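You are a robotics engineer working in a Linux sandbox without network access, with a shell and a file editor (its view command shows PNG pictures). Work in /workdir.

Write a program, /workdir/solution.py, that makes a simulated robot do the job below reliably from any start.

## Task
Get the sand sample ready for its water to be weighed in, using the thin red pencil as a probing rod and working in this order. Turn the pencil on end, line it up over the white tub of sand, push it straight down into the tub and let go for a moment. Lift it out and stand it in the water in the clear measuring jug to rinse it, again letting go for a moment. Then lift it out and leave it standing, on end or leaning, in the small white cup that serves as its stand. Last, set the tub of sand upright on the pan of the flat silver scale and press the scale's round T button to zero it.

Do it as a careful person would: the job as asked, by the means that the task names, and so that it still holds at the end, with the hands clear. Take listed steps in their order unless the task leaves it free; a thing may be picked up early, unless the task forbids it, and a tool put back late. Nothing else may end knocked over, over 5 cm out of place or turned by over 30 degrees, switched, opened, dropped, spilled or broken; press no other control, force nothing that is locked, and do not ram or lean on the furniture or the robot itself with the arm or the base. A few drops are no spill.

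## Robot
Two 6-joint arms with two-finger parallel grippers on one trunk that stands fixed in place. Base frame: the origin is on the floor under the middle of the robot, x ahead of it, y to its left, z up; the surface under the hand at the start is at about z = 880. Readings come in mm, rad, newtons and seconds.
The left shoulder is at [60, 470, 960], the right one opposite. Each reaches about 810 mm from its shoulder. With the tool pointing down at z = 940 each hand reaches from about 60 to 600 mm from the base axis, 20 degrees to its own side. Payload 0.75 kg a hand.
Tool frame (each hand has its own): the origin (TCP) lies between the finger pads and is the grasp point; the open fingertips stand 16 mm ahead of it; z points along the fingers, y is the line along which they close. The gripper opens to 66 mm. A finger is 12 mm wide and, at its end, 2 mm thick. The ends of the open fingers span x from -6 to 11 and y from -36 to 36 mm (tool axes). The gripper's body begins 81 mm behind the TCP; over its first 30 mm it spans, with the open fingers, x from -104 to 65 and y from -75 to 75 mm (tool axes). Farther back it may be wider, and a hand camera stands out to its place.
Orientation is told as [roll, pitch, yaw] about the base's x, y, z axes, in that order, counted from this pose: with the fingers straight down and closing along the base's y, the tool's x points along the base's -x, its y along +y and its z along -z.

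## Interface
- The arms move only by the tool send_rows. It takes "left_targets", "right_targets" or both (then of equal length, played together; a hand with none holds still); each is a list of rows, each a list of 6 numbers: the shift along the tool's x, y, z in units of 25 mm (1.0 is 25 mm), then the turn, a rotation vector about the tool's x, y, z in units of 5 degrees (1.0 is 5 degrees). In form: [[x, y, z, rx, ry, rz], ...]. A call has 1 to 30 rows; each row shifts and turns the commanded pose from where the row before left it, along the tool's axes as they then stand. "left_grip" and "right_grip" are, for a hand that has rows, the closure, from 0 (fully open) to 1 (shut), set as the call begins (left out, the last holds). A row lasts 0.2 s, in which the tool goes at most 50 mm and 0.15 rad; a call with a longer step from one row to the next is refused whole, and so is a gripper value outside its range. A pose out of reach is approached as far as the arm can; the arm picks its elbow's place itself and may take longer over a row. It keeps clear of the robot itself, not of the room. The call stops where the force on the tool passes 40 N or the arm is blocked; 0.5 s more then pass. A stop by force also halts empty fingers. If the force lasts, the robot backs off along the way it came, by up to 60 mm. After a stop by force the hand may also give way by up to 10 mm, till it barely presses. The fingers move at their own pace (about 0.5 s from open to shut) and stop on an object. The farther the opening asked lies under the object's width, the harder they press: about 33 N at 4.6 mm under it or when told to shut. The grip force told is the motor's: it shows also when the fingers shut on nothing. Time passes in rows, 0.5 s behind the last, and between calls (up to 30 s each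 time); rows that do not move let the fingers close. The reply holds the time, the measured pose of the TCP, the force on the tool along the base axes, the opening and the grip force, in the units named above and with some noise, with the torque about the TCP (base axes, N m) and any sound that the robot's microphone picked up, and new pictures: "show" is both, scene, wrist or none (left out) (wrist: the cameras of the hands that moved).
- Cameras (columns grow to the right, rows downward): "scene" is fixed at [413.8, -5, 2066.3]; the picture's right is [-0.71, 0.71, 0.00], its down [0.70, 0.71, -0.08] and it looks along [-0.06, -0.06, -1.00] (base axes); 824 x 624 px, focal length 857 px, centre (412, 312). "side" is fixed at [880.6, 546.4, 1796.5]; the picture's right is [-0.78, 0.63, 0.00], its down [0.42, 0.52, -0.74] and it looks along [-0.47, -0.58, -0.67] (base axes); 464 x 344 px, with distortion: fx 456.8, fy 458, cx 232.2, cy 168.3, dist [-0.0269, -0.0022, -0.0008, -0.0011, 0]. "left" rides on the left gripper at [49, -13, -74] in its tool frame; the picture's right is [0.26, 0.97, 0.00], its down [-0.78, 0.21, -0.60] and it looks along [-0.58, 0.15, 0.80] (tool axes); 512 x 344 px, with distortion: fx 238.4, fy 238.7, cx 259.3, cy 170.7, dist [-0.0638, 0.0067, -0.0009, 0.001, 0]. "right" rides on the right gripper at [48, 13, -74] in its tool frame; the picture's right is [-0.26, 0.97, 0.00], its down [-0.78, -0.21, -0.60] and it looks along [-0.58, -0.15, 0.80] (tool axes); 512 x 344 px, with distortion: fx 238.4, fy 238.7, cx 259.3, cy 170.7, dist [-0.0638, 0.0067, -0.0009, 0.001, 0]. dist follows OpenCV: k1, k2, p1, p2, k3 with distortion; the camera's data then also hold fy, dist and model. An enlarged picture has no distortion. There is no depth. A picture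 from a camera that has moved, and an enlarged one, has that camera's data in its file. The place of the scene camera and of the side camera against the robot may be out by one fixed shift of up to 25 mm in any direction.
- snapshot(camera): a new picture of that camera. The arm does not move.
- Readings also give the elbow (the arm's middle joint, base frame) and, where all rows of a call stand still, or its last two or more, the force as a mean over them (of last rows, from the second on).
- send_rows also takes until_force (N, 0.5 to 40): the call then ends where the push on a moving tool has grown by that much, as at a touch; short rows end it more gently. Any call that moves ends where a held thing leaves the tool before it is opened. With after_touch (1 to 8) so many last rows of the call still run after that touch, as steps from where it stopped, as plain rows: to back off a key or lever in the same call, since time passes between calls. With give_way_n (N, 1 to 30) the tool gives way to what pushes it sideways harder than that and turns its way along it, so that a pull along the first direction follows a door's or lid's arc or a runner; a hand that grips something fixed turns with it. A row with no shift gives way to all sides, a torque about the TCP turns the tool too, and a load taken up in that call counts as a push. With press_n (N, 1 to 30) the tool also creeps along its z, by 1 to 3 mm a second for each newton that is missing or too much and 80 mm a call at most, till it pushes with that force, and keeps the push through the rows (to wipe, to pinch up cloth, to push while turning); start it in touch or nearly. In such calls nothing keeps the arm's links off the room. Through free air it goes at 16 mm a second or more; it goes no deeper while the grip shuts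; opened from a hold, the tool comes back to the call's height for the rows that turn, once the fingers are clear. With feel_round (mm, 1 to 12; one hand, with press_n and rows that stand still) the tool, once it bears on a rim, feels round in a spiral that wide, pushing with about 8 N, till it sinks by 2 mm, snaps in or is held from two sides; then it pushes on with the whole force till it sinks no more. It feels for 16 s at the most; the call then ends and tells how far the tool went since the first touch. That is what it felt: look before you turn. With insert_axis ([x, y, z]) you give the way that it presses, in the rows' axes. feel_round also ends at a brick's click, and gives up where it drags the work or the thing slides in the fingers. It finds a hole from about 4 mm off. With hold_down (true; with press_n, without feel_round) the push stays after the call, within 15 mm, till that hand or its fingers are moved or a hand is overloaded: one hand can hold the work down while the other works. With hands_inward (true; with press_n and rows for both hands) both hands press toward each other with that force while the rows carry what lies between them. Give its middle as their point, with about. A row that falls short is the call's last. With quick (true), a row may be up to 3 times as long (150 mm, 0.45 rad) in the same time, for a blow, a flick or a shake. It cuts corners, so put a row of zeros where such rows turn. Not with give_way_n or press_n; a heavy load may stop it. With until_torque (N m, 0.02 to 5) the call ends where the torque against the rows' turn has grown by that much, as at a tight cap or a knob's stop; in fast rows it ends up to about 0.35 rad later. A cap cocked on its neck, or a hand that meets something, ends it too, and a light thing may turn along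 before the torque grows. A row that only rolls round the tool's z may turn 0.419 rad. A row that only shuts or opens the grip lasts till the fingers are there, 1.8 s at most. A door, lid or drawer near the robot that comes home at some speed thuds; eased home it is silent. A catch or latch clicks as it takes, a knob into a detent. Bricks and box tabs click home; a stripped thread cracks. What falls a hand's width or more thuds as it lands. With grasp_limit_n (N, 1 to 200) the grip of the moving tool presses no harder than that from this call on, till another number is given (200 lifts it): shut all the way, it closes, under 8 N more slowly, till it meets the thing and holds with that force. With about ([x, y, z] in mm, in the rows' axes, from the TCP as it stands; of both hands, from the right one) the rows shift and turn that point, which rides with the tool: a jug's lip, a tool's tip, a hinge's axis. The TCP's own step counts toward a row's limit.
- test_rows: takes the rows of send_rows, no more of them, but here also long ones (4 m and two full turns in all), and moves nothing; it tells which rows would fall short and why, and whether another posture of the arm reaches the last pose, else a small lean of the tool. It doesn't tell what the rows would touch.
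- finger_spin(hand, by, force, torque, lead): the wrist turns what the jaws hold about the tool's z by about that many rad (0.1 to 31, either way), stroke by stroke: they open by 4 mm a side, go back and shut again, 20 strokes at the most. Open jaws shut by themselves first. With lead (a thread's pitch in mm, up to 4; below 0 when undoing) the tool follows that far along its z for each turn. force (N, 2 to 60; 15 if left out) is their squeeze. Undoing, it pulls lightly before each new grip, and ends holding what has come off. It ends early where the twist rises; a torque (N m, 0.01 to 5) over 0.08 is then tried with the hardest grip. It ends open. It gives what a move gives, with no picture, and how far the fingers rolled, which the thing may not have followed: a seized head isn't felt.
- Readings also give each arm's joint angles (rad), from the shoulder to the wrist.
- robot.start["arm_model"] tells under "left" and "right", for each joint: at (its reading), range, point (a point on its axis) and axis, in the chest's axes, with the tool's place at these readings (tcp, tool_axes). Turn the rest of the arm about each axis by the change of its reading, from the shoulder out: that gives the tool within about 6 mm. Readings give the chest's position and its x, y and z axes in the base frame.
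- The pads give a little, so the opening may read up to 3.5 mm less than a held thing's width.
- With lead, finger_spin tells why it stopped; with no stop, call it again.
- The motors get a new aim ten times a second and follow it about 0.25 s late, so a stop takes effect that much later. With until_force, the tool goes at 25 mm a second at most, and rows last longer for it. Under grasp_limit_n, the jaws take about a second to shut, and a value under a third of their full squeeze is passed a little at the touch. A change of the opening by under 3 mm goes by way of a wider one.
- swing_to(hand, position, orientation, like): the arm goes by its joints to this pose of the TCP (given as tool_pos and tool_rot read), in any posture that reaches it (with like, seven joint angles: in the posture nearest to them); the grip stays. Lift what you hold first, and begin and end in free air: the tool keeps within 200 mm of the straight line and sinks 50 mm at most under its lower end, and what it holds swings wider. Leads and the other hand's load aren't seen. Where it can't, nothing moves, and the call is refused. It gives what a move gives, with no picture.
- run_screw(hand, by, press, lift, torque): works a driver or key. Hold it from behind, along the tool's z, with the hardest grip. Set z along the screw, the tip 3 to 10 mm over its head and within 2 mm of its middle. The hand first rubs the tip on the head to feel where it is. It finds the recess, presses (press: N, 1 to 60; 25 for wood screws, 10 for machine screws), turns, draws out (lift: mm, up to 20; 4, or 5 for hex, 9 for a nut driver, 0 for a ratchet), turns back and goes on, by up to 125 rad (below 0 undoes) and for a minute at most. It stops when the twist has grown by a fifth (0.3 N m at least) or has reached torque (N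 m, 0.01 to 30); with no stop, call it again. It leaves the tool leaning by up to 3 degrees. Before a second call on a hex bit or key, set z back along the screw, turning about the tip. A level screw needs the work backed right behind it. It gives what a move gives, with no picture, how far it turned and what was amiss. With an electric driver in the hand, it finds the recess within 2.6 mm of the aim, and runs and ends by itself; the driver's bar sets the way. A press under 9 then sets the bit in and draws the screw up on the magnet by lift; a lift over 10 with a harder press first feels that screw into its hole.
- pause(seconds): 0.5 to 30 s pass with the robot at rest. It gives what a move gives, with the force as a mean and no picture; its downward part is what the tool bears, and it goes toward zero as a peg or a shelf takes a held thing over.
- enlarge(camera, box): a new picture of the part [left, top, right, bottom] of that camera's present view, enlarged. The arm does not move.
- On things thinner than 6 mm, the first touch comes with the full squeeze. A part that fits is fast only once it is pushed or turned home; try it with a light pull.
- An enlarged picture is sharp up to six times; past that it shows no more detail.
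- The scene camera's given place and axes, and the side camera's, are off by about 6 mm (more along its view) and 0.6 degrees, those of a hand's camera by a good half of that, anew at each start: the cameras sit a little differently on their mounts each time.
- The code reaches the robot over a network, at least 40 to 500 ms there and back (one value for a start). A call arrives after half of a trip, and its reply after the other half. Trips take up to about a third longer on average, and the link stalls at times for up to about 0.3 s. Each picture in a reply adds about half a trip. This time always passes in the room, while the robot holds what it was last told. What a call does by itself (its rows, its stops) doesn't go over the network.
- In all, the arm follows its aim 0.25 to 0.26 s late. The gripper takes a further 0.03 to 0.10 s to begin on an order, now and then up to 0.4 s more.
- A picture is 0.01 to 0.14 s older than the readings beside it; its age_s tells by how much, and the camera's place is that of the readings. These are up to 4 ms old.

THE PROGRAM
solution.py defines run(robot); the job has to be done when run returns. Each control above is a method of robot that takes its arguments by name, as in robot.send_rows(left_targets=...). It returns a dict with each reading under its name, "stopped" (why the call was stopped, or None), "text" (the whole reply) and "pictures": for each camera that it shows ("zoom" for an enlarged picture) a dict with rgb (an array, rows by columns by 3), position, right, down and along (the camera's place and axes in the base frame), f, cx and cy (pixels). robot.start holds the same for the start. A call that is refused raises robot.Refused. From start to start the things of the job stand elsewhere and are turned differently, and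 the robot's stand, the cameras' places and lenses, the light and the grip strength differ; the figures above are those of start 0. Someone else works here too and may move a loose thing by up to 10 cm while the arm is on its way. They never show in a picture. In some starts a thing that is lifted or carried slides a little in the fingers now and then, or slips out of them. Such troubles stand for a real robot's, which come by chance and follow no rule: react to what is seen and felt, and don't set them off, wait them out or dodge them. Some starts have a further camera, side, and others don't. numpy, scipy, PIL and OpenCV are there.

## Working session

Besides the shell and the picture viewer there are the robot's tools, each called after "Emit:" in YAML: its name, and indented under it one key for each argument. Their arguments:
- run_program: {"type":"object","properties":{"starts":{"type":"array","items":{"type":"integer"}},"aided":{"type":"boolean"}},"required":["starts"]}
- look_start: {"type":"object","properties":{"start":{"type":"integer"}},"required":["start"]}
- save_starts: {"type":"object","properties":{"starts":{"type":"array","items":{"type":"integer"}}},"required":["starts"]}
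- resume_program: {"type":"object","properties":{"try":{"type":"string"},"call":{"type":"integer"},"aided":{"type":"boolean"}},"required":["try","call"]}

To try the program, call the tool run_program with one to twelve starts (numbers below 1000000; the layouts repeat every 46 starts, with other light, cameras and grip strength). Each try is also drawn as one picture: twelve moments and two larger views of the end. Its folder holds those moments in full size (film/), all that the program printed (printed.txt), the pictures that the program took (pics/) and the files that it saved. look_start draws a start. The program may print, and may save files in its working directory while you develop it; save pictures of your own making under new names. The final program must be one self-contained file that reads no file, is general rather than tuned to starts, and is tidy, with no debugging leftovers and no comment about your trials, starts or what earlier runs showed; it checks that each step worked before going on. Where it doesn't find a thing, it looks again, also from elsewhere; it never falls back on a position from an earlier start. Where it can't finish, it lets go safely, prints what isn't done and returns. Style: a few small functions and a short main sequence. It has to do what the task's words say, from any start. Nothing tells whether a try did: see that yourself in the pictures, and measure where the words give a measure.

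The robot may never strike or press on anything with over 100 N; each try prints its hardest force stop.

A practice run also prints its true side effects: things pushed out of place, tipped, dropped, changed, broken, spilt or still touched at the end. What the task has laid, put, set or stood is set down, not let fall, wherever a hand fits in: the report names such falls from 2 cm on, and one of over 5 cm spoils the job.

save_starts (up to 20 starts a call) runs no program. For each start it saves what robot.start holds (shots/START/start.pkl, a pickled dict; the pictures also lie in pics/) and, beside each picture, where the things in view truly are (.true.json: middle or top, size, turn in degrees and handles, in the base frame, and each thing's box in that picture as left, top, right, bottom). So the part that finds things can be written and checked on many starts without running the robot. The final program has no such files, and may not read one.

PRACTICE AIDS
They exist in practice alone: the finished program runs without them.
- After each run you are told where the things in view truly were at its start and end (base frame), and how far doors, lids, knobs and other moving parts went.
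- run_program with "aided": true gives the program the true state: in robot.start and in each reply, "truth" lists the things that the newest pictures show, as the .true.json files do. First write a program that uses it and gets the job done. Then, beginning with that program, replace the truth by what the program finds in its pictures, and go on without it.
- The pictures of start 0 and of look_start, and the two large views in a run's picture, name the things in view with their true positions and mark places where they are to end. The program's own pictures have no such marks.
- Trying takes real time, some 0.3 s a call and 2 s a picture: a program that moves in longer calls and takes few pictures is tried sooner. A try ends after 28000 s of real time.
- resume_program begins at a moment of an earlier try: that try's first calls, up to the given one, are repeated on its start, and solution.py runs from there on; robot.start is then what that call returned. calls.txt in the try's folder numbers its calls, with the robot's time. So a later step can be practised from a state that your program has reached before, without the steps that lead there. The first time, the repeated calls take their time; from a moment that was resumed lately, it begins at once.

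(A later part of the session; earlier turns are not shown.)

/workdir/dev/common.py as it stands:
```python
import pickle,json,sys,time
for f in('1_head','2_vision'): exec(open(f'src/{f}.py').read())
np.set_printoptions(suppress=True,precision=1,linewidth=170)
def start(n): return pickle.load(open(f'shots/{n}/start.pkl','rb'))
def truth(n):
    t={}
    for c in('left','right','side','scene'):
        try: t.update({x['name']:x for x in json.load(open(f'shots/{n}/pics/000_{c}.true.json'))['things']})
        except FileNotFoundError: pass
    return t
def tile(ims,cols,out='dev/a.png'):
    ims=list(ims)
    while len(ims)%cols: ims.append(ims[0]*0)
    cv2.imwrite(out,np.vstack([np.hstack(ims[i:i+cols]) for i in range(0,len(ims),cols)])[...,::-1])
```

```bash
cd /workdir && cat src/5_job.py dev/log.py
```

```text
# ---------------------------------------------------------------- the job

def park(bench, arms):
    for arm in arms:
        arm.travel(PARKED, bench.obstacles())


def watch(bench, helper, thing):
    """A picture of the thing from the side, taken by the free hand."""
    helper.travel(plan_watch(bench, helper, bench.place(thing) + thing.rim * Z), bench.obstacles())
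    return helper.look(bench)


def take_pencil(bench, arms, target):
    arm, hold = plan_pick(bench, arms, target)
    park(bench, set(arms) - {arm})
    arm.travel(arm.joints(backed_off(bench.pencil @ hold)), bench.obstacles())
    bench.check_pencil(arm.look(bench))
    arm.grip(AJAR, 0.2)
    arm.line(blend(backed_off(bench.pencil @ hold), bench.pencil @ hold, 0.65))
    arm.settle()
    bench.check_pencil(arm.look(bench))
    if bench.pencil_in:
        arm.line(bench.pencil @ hold, 5)
        arm.settle(1)
    else:
        arm.line(move(-4 * Z) @ bench.pencil @ hold, 5)
        arm.ease()
    arm.take(bench.pencil, PENCIL_BODY, 8)
    source, bench.pencil_in = bench.pencil_in, None
    arm.line(lifted_out(bench, arm, arm.pose, arm.hold, source))


def check_hold(bench, arm, helper, vessel):
    """See where the vessel is and how the pencil now sits in the fingers."""
    views = [arm.look(bench), watch(bench, helper, vessel)]
    if arm.width < 1:
        raise Trouble("the pencil has slipped out")
    known = placed(np.linalg.inv(arm.hold), np.outer([0, 150], Z)) * [1, 0, 1]
    guesses = known + RANDOM.normal(size=(4000, 2, 3)) * [[40, 0, 40], [5, 0, 5]] * RANDOM.random((4000, 1, 1))
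    guesses[:, 0] = guesses[:, 1] + 150 * unit(guesses[:, 0] - guesses[:, 1])
    ends, score = fit_pencil(views, guesses, [4, 2, 4, 2, 1, 2], lambda e: (e[:, 1, 1] / 15) ** 2, arm.pose)
    if score < 0.15:
        raise Trouble("the pencil is not to be seen in the hand")
    arm.carry(np.linalg.inv(pointing(*ends, arm.hold[0, :3])), PENCIL_BODY)
    bench.check(vessel, views)


def stand_pencil(bench, arm, helper, vessel):
    """Lower the pencil to the vessel's floor, lean it, let go and see that it stands."""
    def nearly_upright(goal, lift):
        pencil = goal @ np.linalg.inv(arm.hold)
        return move(lift * Z) @ tipped(goal, origin(pencil), pencil[:3, 2], -4)

    for first in (True, False):
        goal = plan_stand(bench, arm, vessel)
        over = lifted_out(bench, arm, nearly_upright(goal, 0), arm.hold, vessel)
        arm.travel(arm.joints(over), bench.obstacles([vessel]))
        arm.settle(3)
        if first:
            check_hold(bench, arm, helper, vessel)
    arm.line(nearly_upright(goal, 16))
    if vessel is JUG:
        stand = move(-bench.place(JUG)) @ goal @ np.linalg.inv(arm.hold)
        check_hold(bench, arm, helper, JUG)
        goal = move(bench.place(JUG)) @ stand @ arm.hold
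    arm.line(nearly_upright(goal, 10))
    arm.settle()
    arm.line(nearly_upright(goal, -1), 4)
    arm.line(move(-Z) @ goal, 4)
    arm.ease()
    arm.let_go(OPEN if vessel is TUB else AJAR)
    arm.line(over if vessel is TUB else backed_off(arm.pose), 25)
    arm.grip(OPEN, 4 if vessel is TUB else 1)
    views = [watch(bench, helper, vessel)]
    park(bench, [helper, arm])
    bench.find_pencil(views + [bench.closeup(bench.place(vessel) + vessel.rim * Z)], [vessel])


def move_pencil(bench, arms, vessel):
    if all(arm.hold is None for arm in arms):
        if bench.pencil_in is vessel:
            return
        take_pencil(bench, arms, vessel)
    arm, helper = sorted(arms, key=lambda arm: arm.hold is None)
    stand_pencil(bench, arm, helper, vessel)


def set_down(arm, pose):
    arm.line(move(15 * Z) @ pose)
    arm.settle(3)
    arm.line(move(-8 * Z) @ pose, 4)
    arm.ease()
    arm.let_go(44)
    arm.line(move(45 * Z) @ pose)
    arm.let_go()


def tub_on_pan(bench):
    return length((bench.place(TUB) - bench.place(SCALE))[:2]) < 36


def move_tub(bench, arms):
    if tub_on_pan(bench):
        return
    arm, hold, final, side = plan_tub(bench, arms)
    helper, = set(arms) - {arm}
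    arm.travel(arm.joints(move(bench.place(TUB) + 45 * Z) @ hold), bench.obstacles())
    bench.check(TUB, [arm.look(bench), watch(bench, helper, TUB)])
    park(bench, [helper])
    pick = move(bench.place(TUB)) @ hold
    arm.grip(44, 0.2)
    arm.line(move(35 * Z) @ pick)
    arm.settle()
    arm.line(pick, 8)
    arm.take(move(bench.place(TUB)), TUB_BODY, 14)
    for pose in carry_path(pick, move(bench.place(SCALE) + (PAN - BENCH) * Z) @ final, side):
        arm.line(pose)
        arm.settle(4)
    bench.check(SCALE, [arm.look(bench)])
    set_down(arm, move(bench.place(SCALE) + (PAN - BENCH) * Z) @ final)
    bench.things[TUB] = move(bench.place(SCALE) + (PAN - BENCH) * Z)
    look_round(bench, arms)
    if not tub_on_pan(bench):
        raise Trouble("the tub is not on the pan")


def zero_scale(bench, arms):
    arm, press = plan_press(bench, arms)
    arm.travel(arm.joints(move(50 * Z) @ bench.things[SCALE] @ press), bench.obstacles())
    bench.check(SCALE, [arm.look(bench)])
    press = bench.things[SCALE] @ press
    arm.grip(0)
    arm.line(move(15 * Z) @ press)
    arm.settle()
    arm.line(move(-8 * Z) @ press, 4)
    arm.line(move(50 * Z) @ press, 20)
    arm.let_go()
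    park(bench, arms)
    if not bench.shows_zero():
        raise Trouble("the scale does not show zero")


def withdraw(bench, arm):
    """Get the hand clear. It keeps the pencil, but puts the tub back."""
    if arm.hold is None or arm.width < 1:
        if origin(arm.pose)[2] < 1100:
            arm.let_go(np.clip(arm.width, AJAR, OPEN))
            arm.line(backed_off(arm.pose))
        arm.let_go()
    elif len(arm.load) == len(TUB_BODY):
        arm.line(move(bench.place(TUB) + CARRY * Z) @ arm.hold)
        set_down(arm, move(bench.place(TUB)) @ arm.hold)
    else:
        foot = origin(arm.pose @ np.linalg.inv(arm.hold))
        for vessel in VESSELS:
            if length((foot - bench.place(vessel))[:2]) < vessel.radius and foot[2] < vessel.rim + 10:
                arm.line(lifted_out(bench, arm, arm.pose, arm.hold, vessel))


def look_round(bench, arms):
    """Find all things anew from above or, failing that, with the help of the free hands' cameras."""
    def find_all(views):
        bench.survey(views)
        if len(free) == len(arms):
            bench.find_pencil(views, [None, *VESSELS])

    free = [arm for arm in arms if arm.hold is None]
    park(bench, arms)
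    try:
        find_all([bench.overview()])
    except Trouble:
        find_all([arm.scout(bench) for arm in free] + [bench.overview()])


def run(robot):
    arms = [Arm(robot, side) for side in ("left", "right")]
    for arm in arms:
        arm.travel(PARKED, [])
    bench = Bench(robot)
    for arm in arms:
        arm.calibrate(bench)
    todo = [("probing the sand", move_pencil, TUB), ("rinsing the pencil", move_pencil, JUG),
            ("standing the pencil in its cup", move_pencil, CUP), ("setting the tub on the scale", move_tub),
            ("zeroing the scale", zero_scale)]
    troubles, lost = 0, True
    while todo and troubles < 8:
        name, step, *details = todo[0]
        try:
            if lost:
                for arm in arms:
                    with suppress(Trouble):
                        withdraw(bench, arm)
                look_round(bench, arms)
            lost = False
            step(bench, arms, *details)
            print("Done:", todo.pop(0)[0])
        except Trouble as trouble:
            print(f"While {name}: {trouble}")
            troubles, lost = troubles + 1, True
    if todo:
        print("Not done:", ", ".join(name for name, *_ in todo))


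# ======== dev logging
import pickle,time,traceback,builtins
np.set_printoptions(suppress=True,precision=1,linewidth=170)
OUT=open('out.txt','w'); TR={}; ST=dict(calls=0,clock=0,bench=None,pics=0)
def say(*a): builtins.print(f"[{ST['calls']} {ST['clock']:.0f}s]",*a,file=OUT,flush=True)
def print(*a): builtins.print(*a); say('##',*a)
NAMES={TUB:'sand tub',JUG:'measuring jug',CUP:'dosing cup',SCALE:'kitchen scale pan'}
class Spy:
    def __init__(s,r): s.r=r; s.start=r.start; s.Refused=r.Refused; s.note(r.start)
    def note(s,r):
        for x in r.get('truth',[]):
            o=TR.get(x['name']); k='centre' if 'centre' in x else 'top'
            if o and x['name']!='pencil' and k in x and length(np.subtract(o[k],x[k]))>3: say('   truth moved',x['name'],o[k],'->',x[k])
            TR[x['name']]=x
        ST['clock']=r.get('clock',ST['clock'])
    def __getattr__(s,n):
        def f(**k):
            r=getattr(s.r,n)(**k); ST['calls']+=1; s.note(r)
            if r.get('stopped'): say('   STOP',r['stopped'])
            return r
        return f
def true_place(k):
    t=TR[NAMES[k]]
    if k is SCALE: return np.array(t['top'])*[1,1,0]
    return origin(move(np.array(t['centre'])*[1,1,0])@turn(Z,t['yaw'])@move(-14.7*X*(k is JUG)))
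def offs(p):
    "scene frame minus true frame, near p"
    A=ST.get('A'); return np.r_[np.r_[p[:2],1]@A,0] if A is not None else np.zeros(3)
def tp(P):
    lean=np.degrees(np.arccos(np.clip(P[2,2],-1,1))); c=origin(P@move(82*Z)); s=f"c{c} lean {lean:.0f} az {bearing(P[:3,2]):.0f}"
    if 'pencil' in TR:
        t=TR['pencil']; lo,hi=t['foot_top_z']; tl=np.degrees(np.arccos(np.clip((hi-lo-8)/164,0,1)))
        s+=f" | err {c-offs(c)-t['centre']} true lean {tl:.0f} az {(t['yaw'])%360-180:.0f} lo {lo:.0f}"
    return s
def wrapf(o,n,after,before=None):
    f=o[n] if isinstance(o,dict) else getattr(o,n)
    def g(*a,**k):
        if before: before(*a,**k)
        r=f(*a,**k)
        if after: after(r,*a,**k)
        return r
    o.__setitem__(n,g) if isinstance(o,dict) else setattr(o,n,g)
def draw(name,views,pts):
    ims=[]
    for v in views:
        u=v.pixels(pts); im=v.rgb
        if im.shape[1]>600:
            c=np.clip(u.mean(0)-[256,172],0,np.array(im.shape[1::-1])-[512,344]).astype(int); im=im[c[1]:c[1]+344,c[0]:c[0]+512]; u=u-c
        im=cv2.resize(im,None,fx=1.5,fy=1.5,interpolation=cv2.INTER_CUBIC)
        for p in u*1.5: 
            if abs(p).max()<3000: cv2.circle(im,tuple(int(x) for x in p),1,(0,255,255),-1)
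        ims.append(im)
    cv2.imwrite(f"v{ST['calls']:03d}_{name}.jpg",np.hstack(ims)[...,::-1])
G=globals()
def a_survey(r,b,v):
    ST['bench']=b
    if 'A' not in ST and all(n in TR for n in NAMES.values()):
        P=np.array([b.place(k)[:2] for k in NAMES]); T=np.array([true_place(k)[:2] for k in NAMES]); z=P@[1,1j]; w=(P-T)@[1,1j]
        c=np.linalg.lstsq(np.c_[z,np.ones(4)],w,rcond=None)[0]; ST['A']=np.array([[c[0].real,c[0].imag],[-c[0].imag,c[0].real],[c[1].real,c[1].imag]])
    say('survey',*[f"{k.name}{b.place(k)}" for k in b.things],'jugyaw %.0f'%bearing(b.things[JUG][:3,0]),TR.get(NAMES[JUG],{}).get('yaw'),'sunk %.1f'%b.sunk)
wrapf(Bench,'survey',a_survey)
wrapf(G,'hand_error',lambda r,*a:say('  hand_error',r))
wrapf(G,'mount_error',lambda r,*a:say('mount',r))
def a_fo(r,views,k,places,lift=0):
    ST.setdefault('fo',[]).append(f"{origin(r[0])[:2]} {r[1]:.2f}")
wrapf(G,'fit_outline',a_fo)
_check=Bench.check
def check(b,k,views):
    ST['fo']=[]; old=b.place(k).copy()
    try: _check(b,k,views)
    finally:
        say('  check',k.name,ST['fo'],'shift',b.place(k)-old,'err',b.place(k)-offs(b.place(k))-true_place(k) if NAMES[k] in TR else '','yaw %.0f'%bearing(b.things[k][:3,0]))
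        draw(k.name,views,placed(b.things[k],OUTLINES[k][0]))
Bench.check=check
def a_fp(r,views,guesses,spread,doubt=None,axes=np.eye(4)):
    e=placed(axes,r[0]); P=pointing(*e,X+.1*Y); say('  fit_pencil %.2f'%r[1],[round(float(pencil_match([v],e[None],2.5)[0]),2) for v in views],tp(P))
    draw('pencil%d'%len(ST.setdefault('n',[])),views,placed(P,np.outer([0,40,80,120,146,159,168],Z))); ST['n'].append(0)
wrapf(G,'fit_pencil',a_fp)
tl=lambda T:int(np.degrees(np.arccos(np.clip(-T[2,2],-1,1))))
wrapf(G,'plan_pick',lambda r,b,arms,t:say('PICK for',t.name,r[0].side,'al',tl(r[1]),'u' if r[1][2,0]>0 else 'd','s%.0f'%placed(r[1],np.array([[PAD,0,9]]))[0,2],'tilt',tl(b.pencil@r[1])))
wrapf(G,'plan_stand',lambda r,b,a,v:say('STAND',v.name,'tilt',tl(r),'q',a.joints(r).round(),'az %.0f'%bearing((r@np.linalg.inv(a.hold))[:3,2])))
wrapf(G,'plan_tub',lambda r,b,arms:say('TUB',r[0].side,'tilt',tl(r[1]),'side',r[3],'short',origin(r[2]@np.linalg.inv(r[1]))))
wrapf(Arm,'grip',lambda r,a,w,*k:say('  grip',a.side,w,'->',a.width,'tcp',origin(a.pose)))
wrapf(Arm,'carry',lambda r,a,h,b:say('  hold',origin(np.linalg.inv(h)@move(151*Z)) if len(b)==15 else origin(h),'al',tl(h),'ytilt %.1f'%np.degrees(h[2,1]),'w',a.width))
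wrapf(Arm,'settle',lambda r,a,*k:say('  settle',origin(a.pose)-origin(a.pose_at(a.q)),'w',a.width))
wrapf(Arm,'ease',None,lambda a:say('  ease at',origin(a.pose),'short',origin(a.pose)-origin(a.pose_at(a.q)),'F',a.reply[a.side+'_wrist_force']))
def a_disp(r,v,s):
    z=ST.setdefault('zero',r); say('  zero %.2f'%cv2.matchTemplate(r,z[2:-2,2:-2],cv2.TM_CCOEFF_NORMED).max()); cv2.imwrite(f"zero{ST['calls']}.png",np.exp(np.hstack([z,r])))
wrapf(G,'display',a_disp)
_run=run
def run(robot):
    try: _run(Spy(robot))
    except Exception: say(traceback.format_exc()); builtins.print('CRASH')
    say('end cpu %.0f'%time.process_time())
```

View /workdir/start0/pics/000_scene.png

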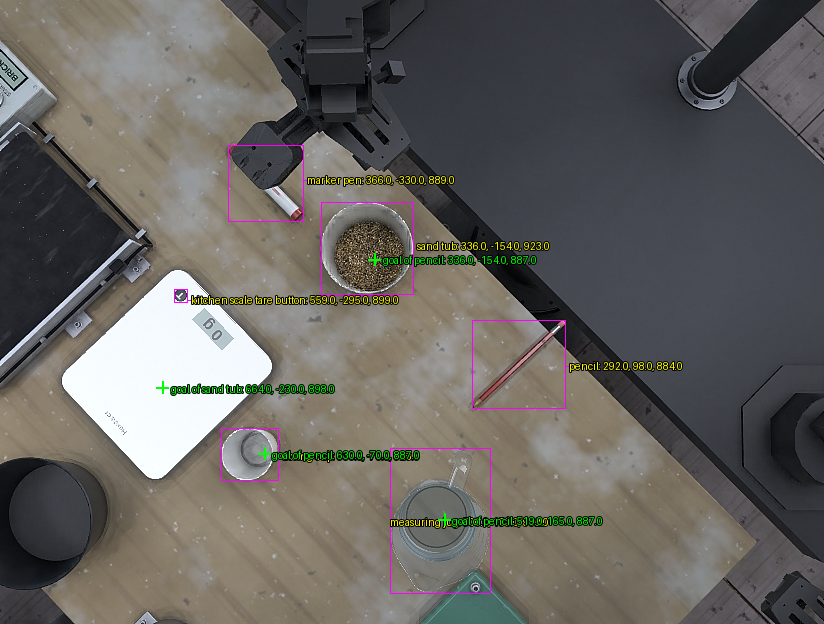

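```bash
cd /workdir && ls runs/021_start1 | head -80 && head -c 9000 runs/021_start1/out.txt; cat dev/offline.py dev/loc2.py dev/show.py
```

```text
calls.txt
film
film.png
out.txt
pics
printed.txt
solution.py
v024_pencil0.jpg
v024_pencil1.jpg
v024_pencil2.jpg
v024_pencil3.jpg
v027_pencil4.jpg
v031_pencil5.jpg
v039_pencil6.jpg
v040_tub.jpg
v059_pencil7.jpg
v062_pencil8.jpg
v067_pencil9.jpg
v077_pencil10.jpg
v078_jug.jpg
v083_pencil11.jpg
v084_jug.jpg
v098_pencil12.jpg
v101_pencil13.jpg
v106_pencil14.jpg
v115_pencil15.jpg
v116_cup.jpg
v130_pencil16.jpg
v135_tub.jpg
v149_scale.jpg
v161_pencil17.jpg
v161_pencil18.jpg
v161_pencil19.jpg
v161_pencil20.jpg
v164_scale.jpg
v178_pencil21.jpg
v178_pencil22.jpg
v178_pencil23.jpg
v178_pencil24.jpg
v181_scale.jpg
v195_pencil25.jpg
v195_pencil26.jpg
v195_pencil27.jpg
v195_pencil28.jpg
v198_scale.jpg
v211_pencil29.jpg
v211_pencil30.jpg
v211_pencil31.jpg
v211_pencil32.jpg
v214_scale.jpg
zero172.png
zero189.png
zero205.png
zero221.png
zero6.png
[6 5s]   zero 1.00
[10 17s] mount [ 2.6 -4.6 -4.1]
[11 18s]   hand_error [  0.3 -24.6  -0.3  -1.2  -0.3   2. ]
[16 32s] mount [0.7 5.2 2.2]
[17 34s]   hand_error [  4.2 -25.2   2.8   0.4  -0.2   2.8]
[19 40s]   grip left 66 -> 66.3 tcp [ 278.5  446.  1157.6]
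[20 42s]   grip right 66 -> 65.9 tcp [ 284.  -496.5 1160.9]
[24 42s] survey scale[ 682.5 -169.2    0. ] tub[ 426.  -105.2    0. ] cup[567.9  33.2   0. ] jug[600.6 191.8   0. ] jugyaw 0 -4.0 sunk -6.3
[24 42s]   fit_pencil 0.83 [0.84] c[401.8 196.9 884. ] lean 90 az -103 | err [-0.1  1.9 -0. ] true lean 90 az -104 lo 880
[24 42s]   fit_pencil 0.22 [0.19] c[ 415.3 -122.7  937.8] lean 52 az -109 | err [  10.1 -318.2   53.8] true lean 90 az -104 lo 880
[24 42s]   fit_pencil 0.13 [0.16] c[579.2 225.9 963.4] lean 21 az 47 | err [177.7  29.2  79.4] true lean 90 az -104 lo 880
[24 42s]   fit_pencil 0.06 [0.06] c[551.3  57.7 968.4] lean 7 az 173 | err [ 148.1 -139.    84.4] true lean 90 az -104 lo 880
[24 42s] PICK for tub left al 78 u s141 tilt 11
[27 56s]   hand_error [ 1.   0.1  0.4  1.7 -0.8  0.1]
[27 56s]   fit_pencil 0.81 [0.84, 0.81] c[402. 197. 884.] lean 90 az -103 | err [ 0.  2. -0.] true lean 90 az -104 lo 880
[28 59s]   grip left 30 -> 29.8 tcp [388.1 130.2 969. ]
[30 61s]   settle [-0.8  0.7 -1. ] w 29.8
[31 62s]   hand_error [-0.1  0.2 -0.1 -0.1  0.   0.1]
[31 62s]   fit_pencil 0.79 [0.84, 0.81, 0.8] c[402. 197. 884.] lean 90 az -103 | err [ 0.1  1.9 -0. ] true lean 90 az -104 lo 880
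[32 65s]   ease at [390.7 139.9 898.3] short [1.8 0.1 3.1] F [6.4, -8.9, 16.1]
[34 68s]   grip left 0 -> 6.9 tcp [390.8 139.6 898.4]
[34 68s]   hold [13.3  1.9 11.9] al 77 ytilt -0.1 w 6.9
[35 71s] STAND tub tilt 81 q [ -43.  -46.   71. -105.   47.  -63.] az 102
[36 78s]   settle [-0.2  0.6 -2.1] w 6.9
[37 79s]   hand_error [-0.4  2.6 -5.4 -0.5  0.8  0.8]
[39 88s]   hand_error [ 0.5 -1.9 -2.1 -0.7  0.1 -0.1]
[39 88s]   fit_pencil 0.43 [0.33, 0.63] c[ 427.  -109.2 1061.7] lean 6 az 79 | err [-3.1 -3.8  0.7] true lean 0 az -138 lo 975
[39 88s]   hold [13.2 -0.7 11.6] al 72 ytilt -2.5 w 6.9
[40 88s]   check tub ['[ 425.1 -104.3] 0.37', '[ 425.1 -104.3] 0.37'] shift [-0.9  0.9  0. ] err [-0.9  1.1  0. ] yaw 0
[40 88s] STAND tub tilt 76 q [-44. -48.  70. -93.  41. -73.] az 102
[42 94s]   settle [ 0.  -0.2  2.6] w 6.9
[47 100s]   settle [ 0.6  1.  -0.5] w 6.9
[49 103s]   ease at [ 424.5  -79.8 1028.3] short [ 2.5 -0.2  1.7] F [16.0, -18.0, -2.1]
[51 106s]   grip left 66 -> 65.7 tcp [ 424.5  -79.5 1028.4]
[53 112s]   grip left 66 -> 65.7 tcp [ 423.3  -89.9 1130.5]
[55 116s]   hand_error [-0.1  0.1  0.4  0.   0.1  0. ]
[59 132s]   fit_pencil 0.55 [0.32, 0.85] c[ 394.8 -128.   949.1] lean 41 az -135 | err [-0.4  0.8 -1.9] true lean 39 az -135 lo 883
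[59 132s] ## Done: probing the sand
[59 132s] PICK for jug left al 75 u s159 tilt 78
[62 143s]   hand_error [-2.1 -6.9  5.2  0.2  0.6  0.5]
[62 143s]   fit_pencil 0.58 [0.32, 0.84, 0.73] c[ 395.5 -128.2  948.9] lean 41 az -135 | err [-0.8  0.5 -1.1] true lean 39 az -135 lo 882
[63 145s]   grip left 30 -> 29.8 tcp [ 315.3 -136.9 1043.5]
[66 149s]   settle [-0.7 -0.8 -0.2] w 29.8
[67 150s]   hand_error [-0.   0.4 -0.1 -0.1 -0.   0. ]
[67 150s]   fit_pencil 0.60 [0.31, 0.84, 0.74, 0.72] c[ 395.9 -128.   948.7] lean 41 az -135 | err [-0.4  0.7 -1.3] true lean 39 az -135 lo 882
[70 155s]   settle [ 0.3 -0.8  0.3] w 29.8
[71 157s]   grip left 0 -> 6.3 tcp [ 352.1 -155.2 1006.3]
[71 157s]   hold [-4.3  0.1 12.8] al 75 ytilt -0.5 w 6.3
[72 160s] STAND jug tilt 67 q [-39. -48.  60.  70.  75.  69.] az 93
[74 166s]   settle [-0.3  0.1 -3. ] w 6.3
[75 168s]   hand_error [ 0.   3.4  3.9 -0.4  0.6 -1.2]
[77 174s]   hand_error [-2.4  3.3 -0.6  0.1 -0.2 -0.1]
[77 174s]   fit_pencil 0.40 [0.26, 0.61] c[ 578.3  217.6 1123.8] lean 23 az 130 | err [ 0.7 -0.1 -1.2] true lean 19 az 134 lo 1043
[77 174s]   hold [-5.2  0.7 14.9] al 77 ytilt 0.3 w 6.3
[78 174s]   check jug ['[600.4 192. ] 0.23', '[600.4 192. ] 0.23'] shift [-0.3  0.2  0. ] err [-0.8 -0.1  0. ] yaw 0
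[78 174s] STAND jug tilt 69 q [-40. -47.  60.  71.  76.  68.] az 93
[79 179s]   settle [-0.3  0.4  0.8] w 6.3
[81 183s]   hand_error [ 3.2  0.4  0.1  0.5 -0.4  0.2]
[83 187s]   hand_error [ 0.1 -0.2 -0.3  0.   0.   0. ]
[83 187s]   fit_pencil 0.32 [0.3, 0.4] c[600.  231.5 990.7] lean 7 az 107 | err [-0.4  0.5  2.7] true lean 0 az 102 lo 902
[83 187s]   hold [-1.7  0.2  9.1] al 74 ytilt -0.2 w 6.3
[84 187s]   check jug ['[601. 192.] 0.19', '[601.  191.9] 0.19'] shift [ 0.6 -0.   0. ] err [-0.2 -0.1  0. ] yaw -121
[87 193s]   settle [-0.3 -0.5 -0.6] w 6.3
[89 196s]   ease at [ 590.8  243.4 1043.1] short [-1.  -2.5  4.4] F [18.5, -19.1, 2.4]
[91 198s]   grip left 30 -> 29.5 tcp [ 590.4  242.7 1043.1]
[93 202s]   grip left 66 -> 65.8 tcp [ 556.9  216.5 1084.7]
[95 206s]   hand_error [-0.4  0.1 -0.   0.  -0.  -0. ]
[98 217s]   fit_pencil 0.62 [0.53, 0.81] c[597.3 231.9 966.8] lean 13 az 91 | err [ 0.9  1.9 -1.2] true lean 11 az 87 lo 883
[98 217s] ## Done: rinsing the pencil
[98 217s] PICK for cup left al 45 u s159 tilt 41
[101 228s]   hand_error [-2.1  0.2 -1.6  0.3  0.4  0.2]
[101 228s]   fit_pencil 0.59 [0.53, 0.81, 0.61] c[597.4 231.4 966.7] lean 14 az 91 | err [ 1.   1.5 -1.3] true lean 11 az 87 lo 883
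[102 230s]   grip left 30 -> 29.4 tcp [ 556.5  242.6 1104.5]
[105 234s]   settle [ 1.1  0.3 -0.1] w 29.4
[106 235s]   hand_error [-0.   0.1 -0.2 -0.1 -0.1  0.1]
[106 235s]   fit_pencil 0.56 [0.53, 0.8, 0.61, 0.52] c[597.4 231.2 966.6] lean 14 az 91 | err [ 1.   1.2 -1.4] true lean 11 az 87 lo 883
[109 240s]   settle [-0.1  0.1 -0.2] w 29.4
[110 242s]   grip left 0 -> 6.6 tcp [ 587.8  247.  1047.6]
[110 242s]   hold [-2.3 -0.5 16.6] al 44 ytilt 0.3 w 6.6
[111 246s] STAND cup tilt 64 q [-57. -51.  64.  68.  54.  88.] az 179
[112 250s]   settle [-0.4 -0.5 -0.1] w 6.6
[113 251s]   hand_error [-0.9 -2.4 -0.2 -0.6  0.   0.3]
[115 258s]   hand_error [-5.  -6.7 -4.7  0.5 -1.1  0.5]
[115 258s]   fit_pencil 0.29 [0.19, 0.48] c[ 521.4   38.7 1055.8] lean 31 az 148 | err [-3.1 -4.6  0.8] true lean 29 az 157 lo 979
[115 258s]   hold [-4.   0.4 16.1] al 48 ytilt -4.2 w 6.6
[116 258s]   check cup ['[567.5  33.2] 0.38', '[567.4  33.2] 0.38'] shift [-0.4 -0.   0. ] err [0.  0.3 0. ] yaw 0
[116 258s] STAND cup tilt 67 q [-56. -54.  71.  73.  51.  80.] az 159
[117 262s]   settle [-0.1 -0.2 -0. ] w 6.6
[119 266s]   settle [0.7 0.1 0.1] w 6.6
[121 269s]   ease at [ 505.2   51.6 1036.4] short [-0.4 -0.8 -1.3] F [13.2, -18.9, -0.7]
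[123 271s]   grip left 30 -> 29.6 tcp [ 504.7   51.7 1036.4]
[125 275s]   grip left 66 -> 65.6 tcp [ 461.6   52.4 1077.1]
[127 278s]   hand_error [-3.6 -3.1 -7.8  0.1 -1.3  0.2]
[130 290s]   fit_pencil 0.47 [0.4, 0.66] c[545.7  37.8 956.8] lean 32 az 168 | err [ 1.2  1.2 -2.2] true lean 29 az 167 lo 883
[130 290s] ## Done: standing the pencil in its cup
[130 290s] TUB right tilt 45 side 0 short [-10.8  -5.2  -0. ]
[132 299s]   hand_error [10.5 11.2 15.5  0.   2.6 -0.5]
[134 306s]   hand_error [ 0.8  2.  -3.4 -0.6 -0.1 -0.5]
[135 306s]   check tub ['[ 425.5 -104.3] 0.56', '[ 425.5 -104.3] 0.56'] shift [0.4 0.  0. ] err [-0.5  1.2  0. ] yaw 0
[137 314s]   grip right 44 -> 44.0 tcp [ 427.8 -144.7 1018.2]
[140 317s]   settle [ 0.2 -1.3 -0.4] w 44.0
[142 321s]   grip right 0 -> 4.7 tcp [ 419.6 -159.6  960.3]
[142 321s]   hold [ -5.8 -55.3 960.3] al 45 ytilt -6.4 w 4.7
[143 321s]    truth moved sand tub [424.0, -82.0, 923.0] -> [423.0, -83.0, 958.0]
[144 323s]    truth moved sand tub [423.0, -83.0, 958.0] -> [419.0, -80.0, 964.0]
[144 324s]   settle [-1.4 -0.1 -0. ] w 4.7
[145 324s]    truth moved sand tub [419.0, -80.0, 964.0] -> [543.0, -115.0, 967.0]
[146 327s]    truth moved sand tub [543.0, -115.0, 967.0] -> [546.0, -116.0, 964.0]
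[146 328s]   settle [ 1.4 -0.4  0.4] w 4.8
[147 328s]    truth moved sand tub [546.0, -116.0, 964.0] -> [673.0, -150.0, 961.0]
[147 331s]   settle [-0.2  0.1  0.5] w 3.7
[148 333s]   hand_error [ 0.9  1.  -1.1 -0.1 -0.  -0.2]
[149 333s]   check scale ['[ 682.4 -169.5] 0.36', '[ 682.4 -169.5] 0.36'] shift [-0.  -0.3  0. ] err [ 0.  -0.7  0. ] yaw 0
[150 333s]    truth moved sand tub [674.0, -149.0, 962.0] -> [674.0, -151.0, 953.0]
[150 335s]   settle [1.8 0.3 0.8] w 3.7
[151 335s]    truth moved sand tub [674.0, -151.0, 953.0] -> [675.0, -151.0, 944.0]
[151 337s]   ease at [ 676.4 -229.8  980.8] short [ 3.7 -0.9 12.3] F [10.1, 6.3, 13.3]
[153 338s]    truth moved sand tub [675.0, -151.0, 944.0] -> [677.0, -151.0, 941.0]
[153 340s]   grip right 44 -> 44.0 tcp [ 676.3 -229.7  983.3]
[155 343s]   grip right 66 -> 65.8 tcp [ 672.5 -225.5 1030. ]
[161 353s] survey scale[ 682.5 -169.2    0. ] tub[ 682.5 -173.2   18. ] cup[565.9  33.7   0. ] jug[600.7 192.    0. ] jugyaw 0 -3.0 sunk -6.3
[161 353s]   fit_pencil 0.33 [0.34] c[ 381.2 -292.4  884. ] lean 90 az 90 | err [-166.8 -327.7  -75. ] true lean 29 az 167 lo 883
[161 353s]   fit_pencil 0.22 [0.12] c[ 651.8 -127.3  983.7] lean 16 az 138 | err [ 105.8 -165.2   24.7] true lean 29 az 167 lo 883
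[161 353s]   fit_pencil 0.11 [0.13] c[574.  226.7 965exec(open('dev/common.py').read())
for f in('2b_scene','3_arm','4_plan','5_job'): exec(open(f'src/{f}.py').read())
class Fake:
    def __init__(s,n): s.start=start(n)
    def enlarge(s,camera,box):
        p=dict(s.start['pictures']['scene']); x0,y0,x1,y1=box; k=824/(x1-x0)
        p['rgb']=cv2.resize(p['rgb'][y0:y1,x0:x1],(824,624),interpolation=cv2.INTER_CUBIC); p['f']*=k; p['cx']=(p['cx']-x0)*k; p['cy']=(p['cy']-y0)*k
        return {'pictures':{'zoom':p}}
def wrap(a): return (a+180)%360-180
def true_bench(n):
    t=truth(n); b=Bench.__new__(Bench); b.things={}; b.pencil_in=None
    for k,name in((TUB,'sand tub'),(CUP,'dosing cup'),(JUG,'measuring jug')):
        b.things[k]=move(np.array(t[name]['centre'])*[1,1,0])@turn(Z,t[name]['yaw'])@move(-14.7*X*(k is JUG))
    b.things[SCALE]=move(np.array(t['kitchen scale pan']['top'])*[1,1,0])
    m=t.get('mixing bowl',{'centre':[640,460]})['centre']; b.mixer=[[m[0]+x,m[1],-99,110,BENCH,1300] for x in(10,140)]
    T=move(t['pencil']['centre'])@turn(Z,t['pencil']['yaw']); b.pencil=pointing(origin(T@move(82*X)),origin(T),-Z)
    return b,t
exec(open('dev/offline.py').read())
import glob,re,os
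def pic(f):
    d=json.load(open(f[:-4]+'.json')); d={k:np.array(v) if isinstance(v,list) else v for k,v in d.items()}; d['rgb']=cv2.imread(f)[...,::-1].copy(); return d
class Replay:
    def __init__(s,run):
        s.run=glob.glob(f'runs/{run}')[0]; n=int(s.run.split('start')[1]); s.start=start(n); s.z=sorted(glob.glob(s.run+'/pics/*_zoom.png'))
    def enlarge(s,camera,box): return {'pictures':{'zoom':pic(s.z.pop(0))}}
def load(run):
    r=Replay(run); b=Bench(r); arms={s:Arm(r,s) for s in('left','right')}
    mounts=[np.array(m.split(),float) for m in re.findall(r'mount \[(.*?)\]',open(r.run+'/out.txt').read())]; shots=[]
    for (s,a),m in zip(arms.items(),mounts):
        cam=np.linalg.inv(a.reading)@View(r.start['pictures'][s]).pose
        for f in sorted(glob.glob(f'{r.run}/pics/*_{s}.png')):
            k=int(os.path.basename(f)[:3])
            if k==0: continue
            v=View(pic(f)); shots.append((k,s,v,v.pose@np.linalg.inv(cam),move(m)@cam))
    return b,sorted(shots,key=lambda x:x[0])
import sys,cv2,numpy as np,glob
# show.py RUN scale cols patterns... : tiles of 768x516
run=glob.glob(f'/workdir/runs/{sys.argv[1]}*')[0]; s=float(sys.argv[2]); cols=int(sys.argv[3]); T=[]
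for p in sys.argv[4:]:
    for f in sorted(glob.glob(f'{run}/{p}*')):
        im=cv2.imread(f)
        parts=[im[:,i:i+768] for i in range(0,im.shape[1],768)] if f.endswith('jpg') else [cv2.resize(im,(768,516),interpolation=cv2.INTER_AREA)]
        for t in parts:
            t=cv2.resize(t,None,fx=s,fy=s,interpolation=cv2.INTER_AREA); cv2.putText(t,f.split('/')[-1][:-4],(3,14),0,0.5,(0,255,255),1); T.append(t)
while len(T)%cols: T.append(T[0]*0)
cv2.imwrite('/workdir/dev/a.png',np.vstack([np.hstack(T[i:i+cols]) for i in range(0,len(T),cols)]))
```

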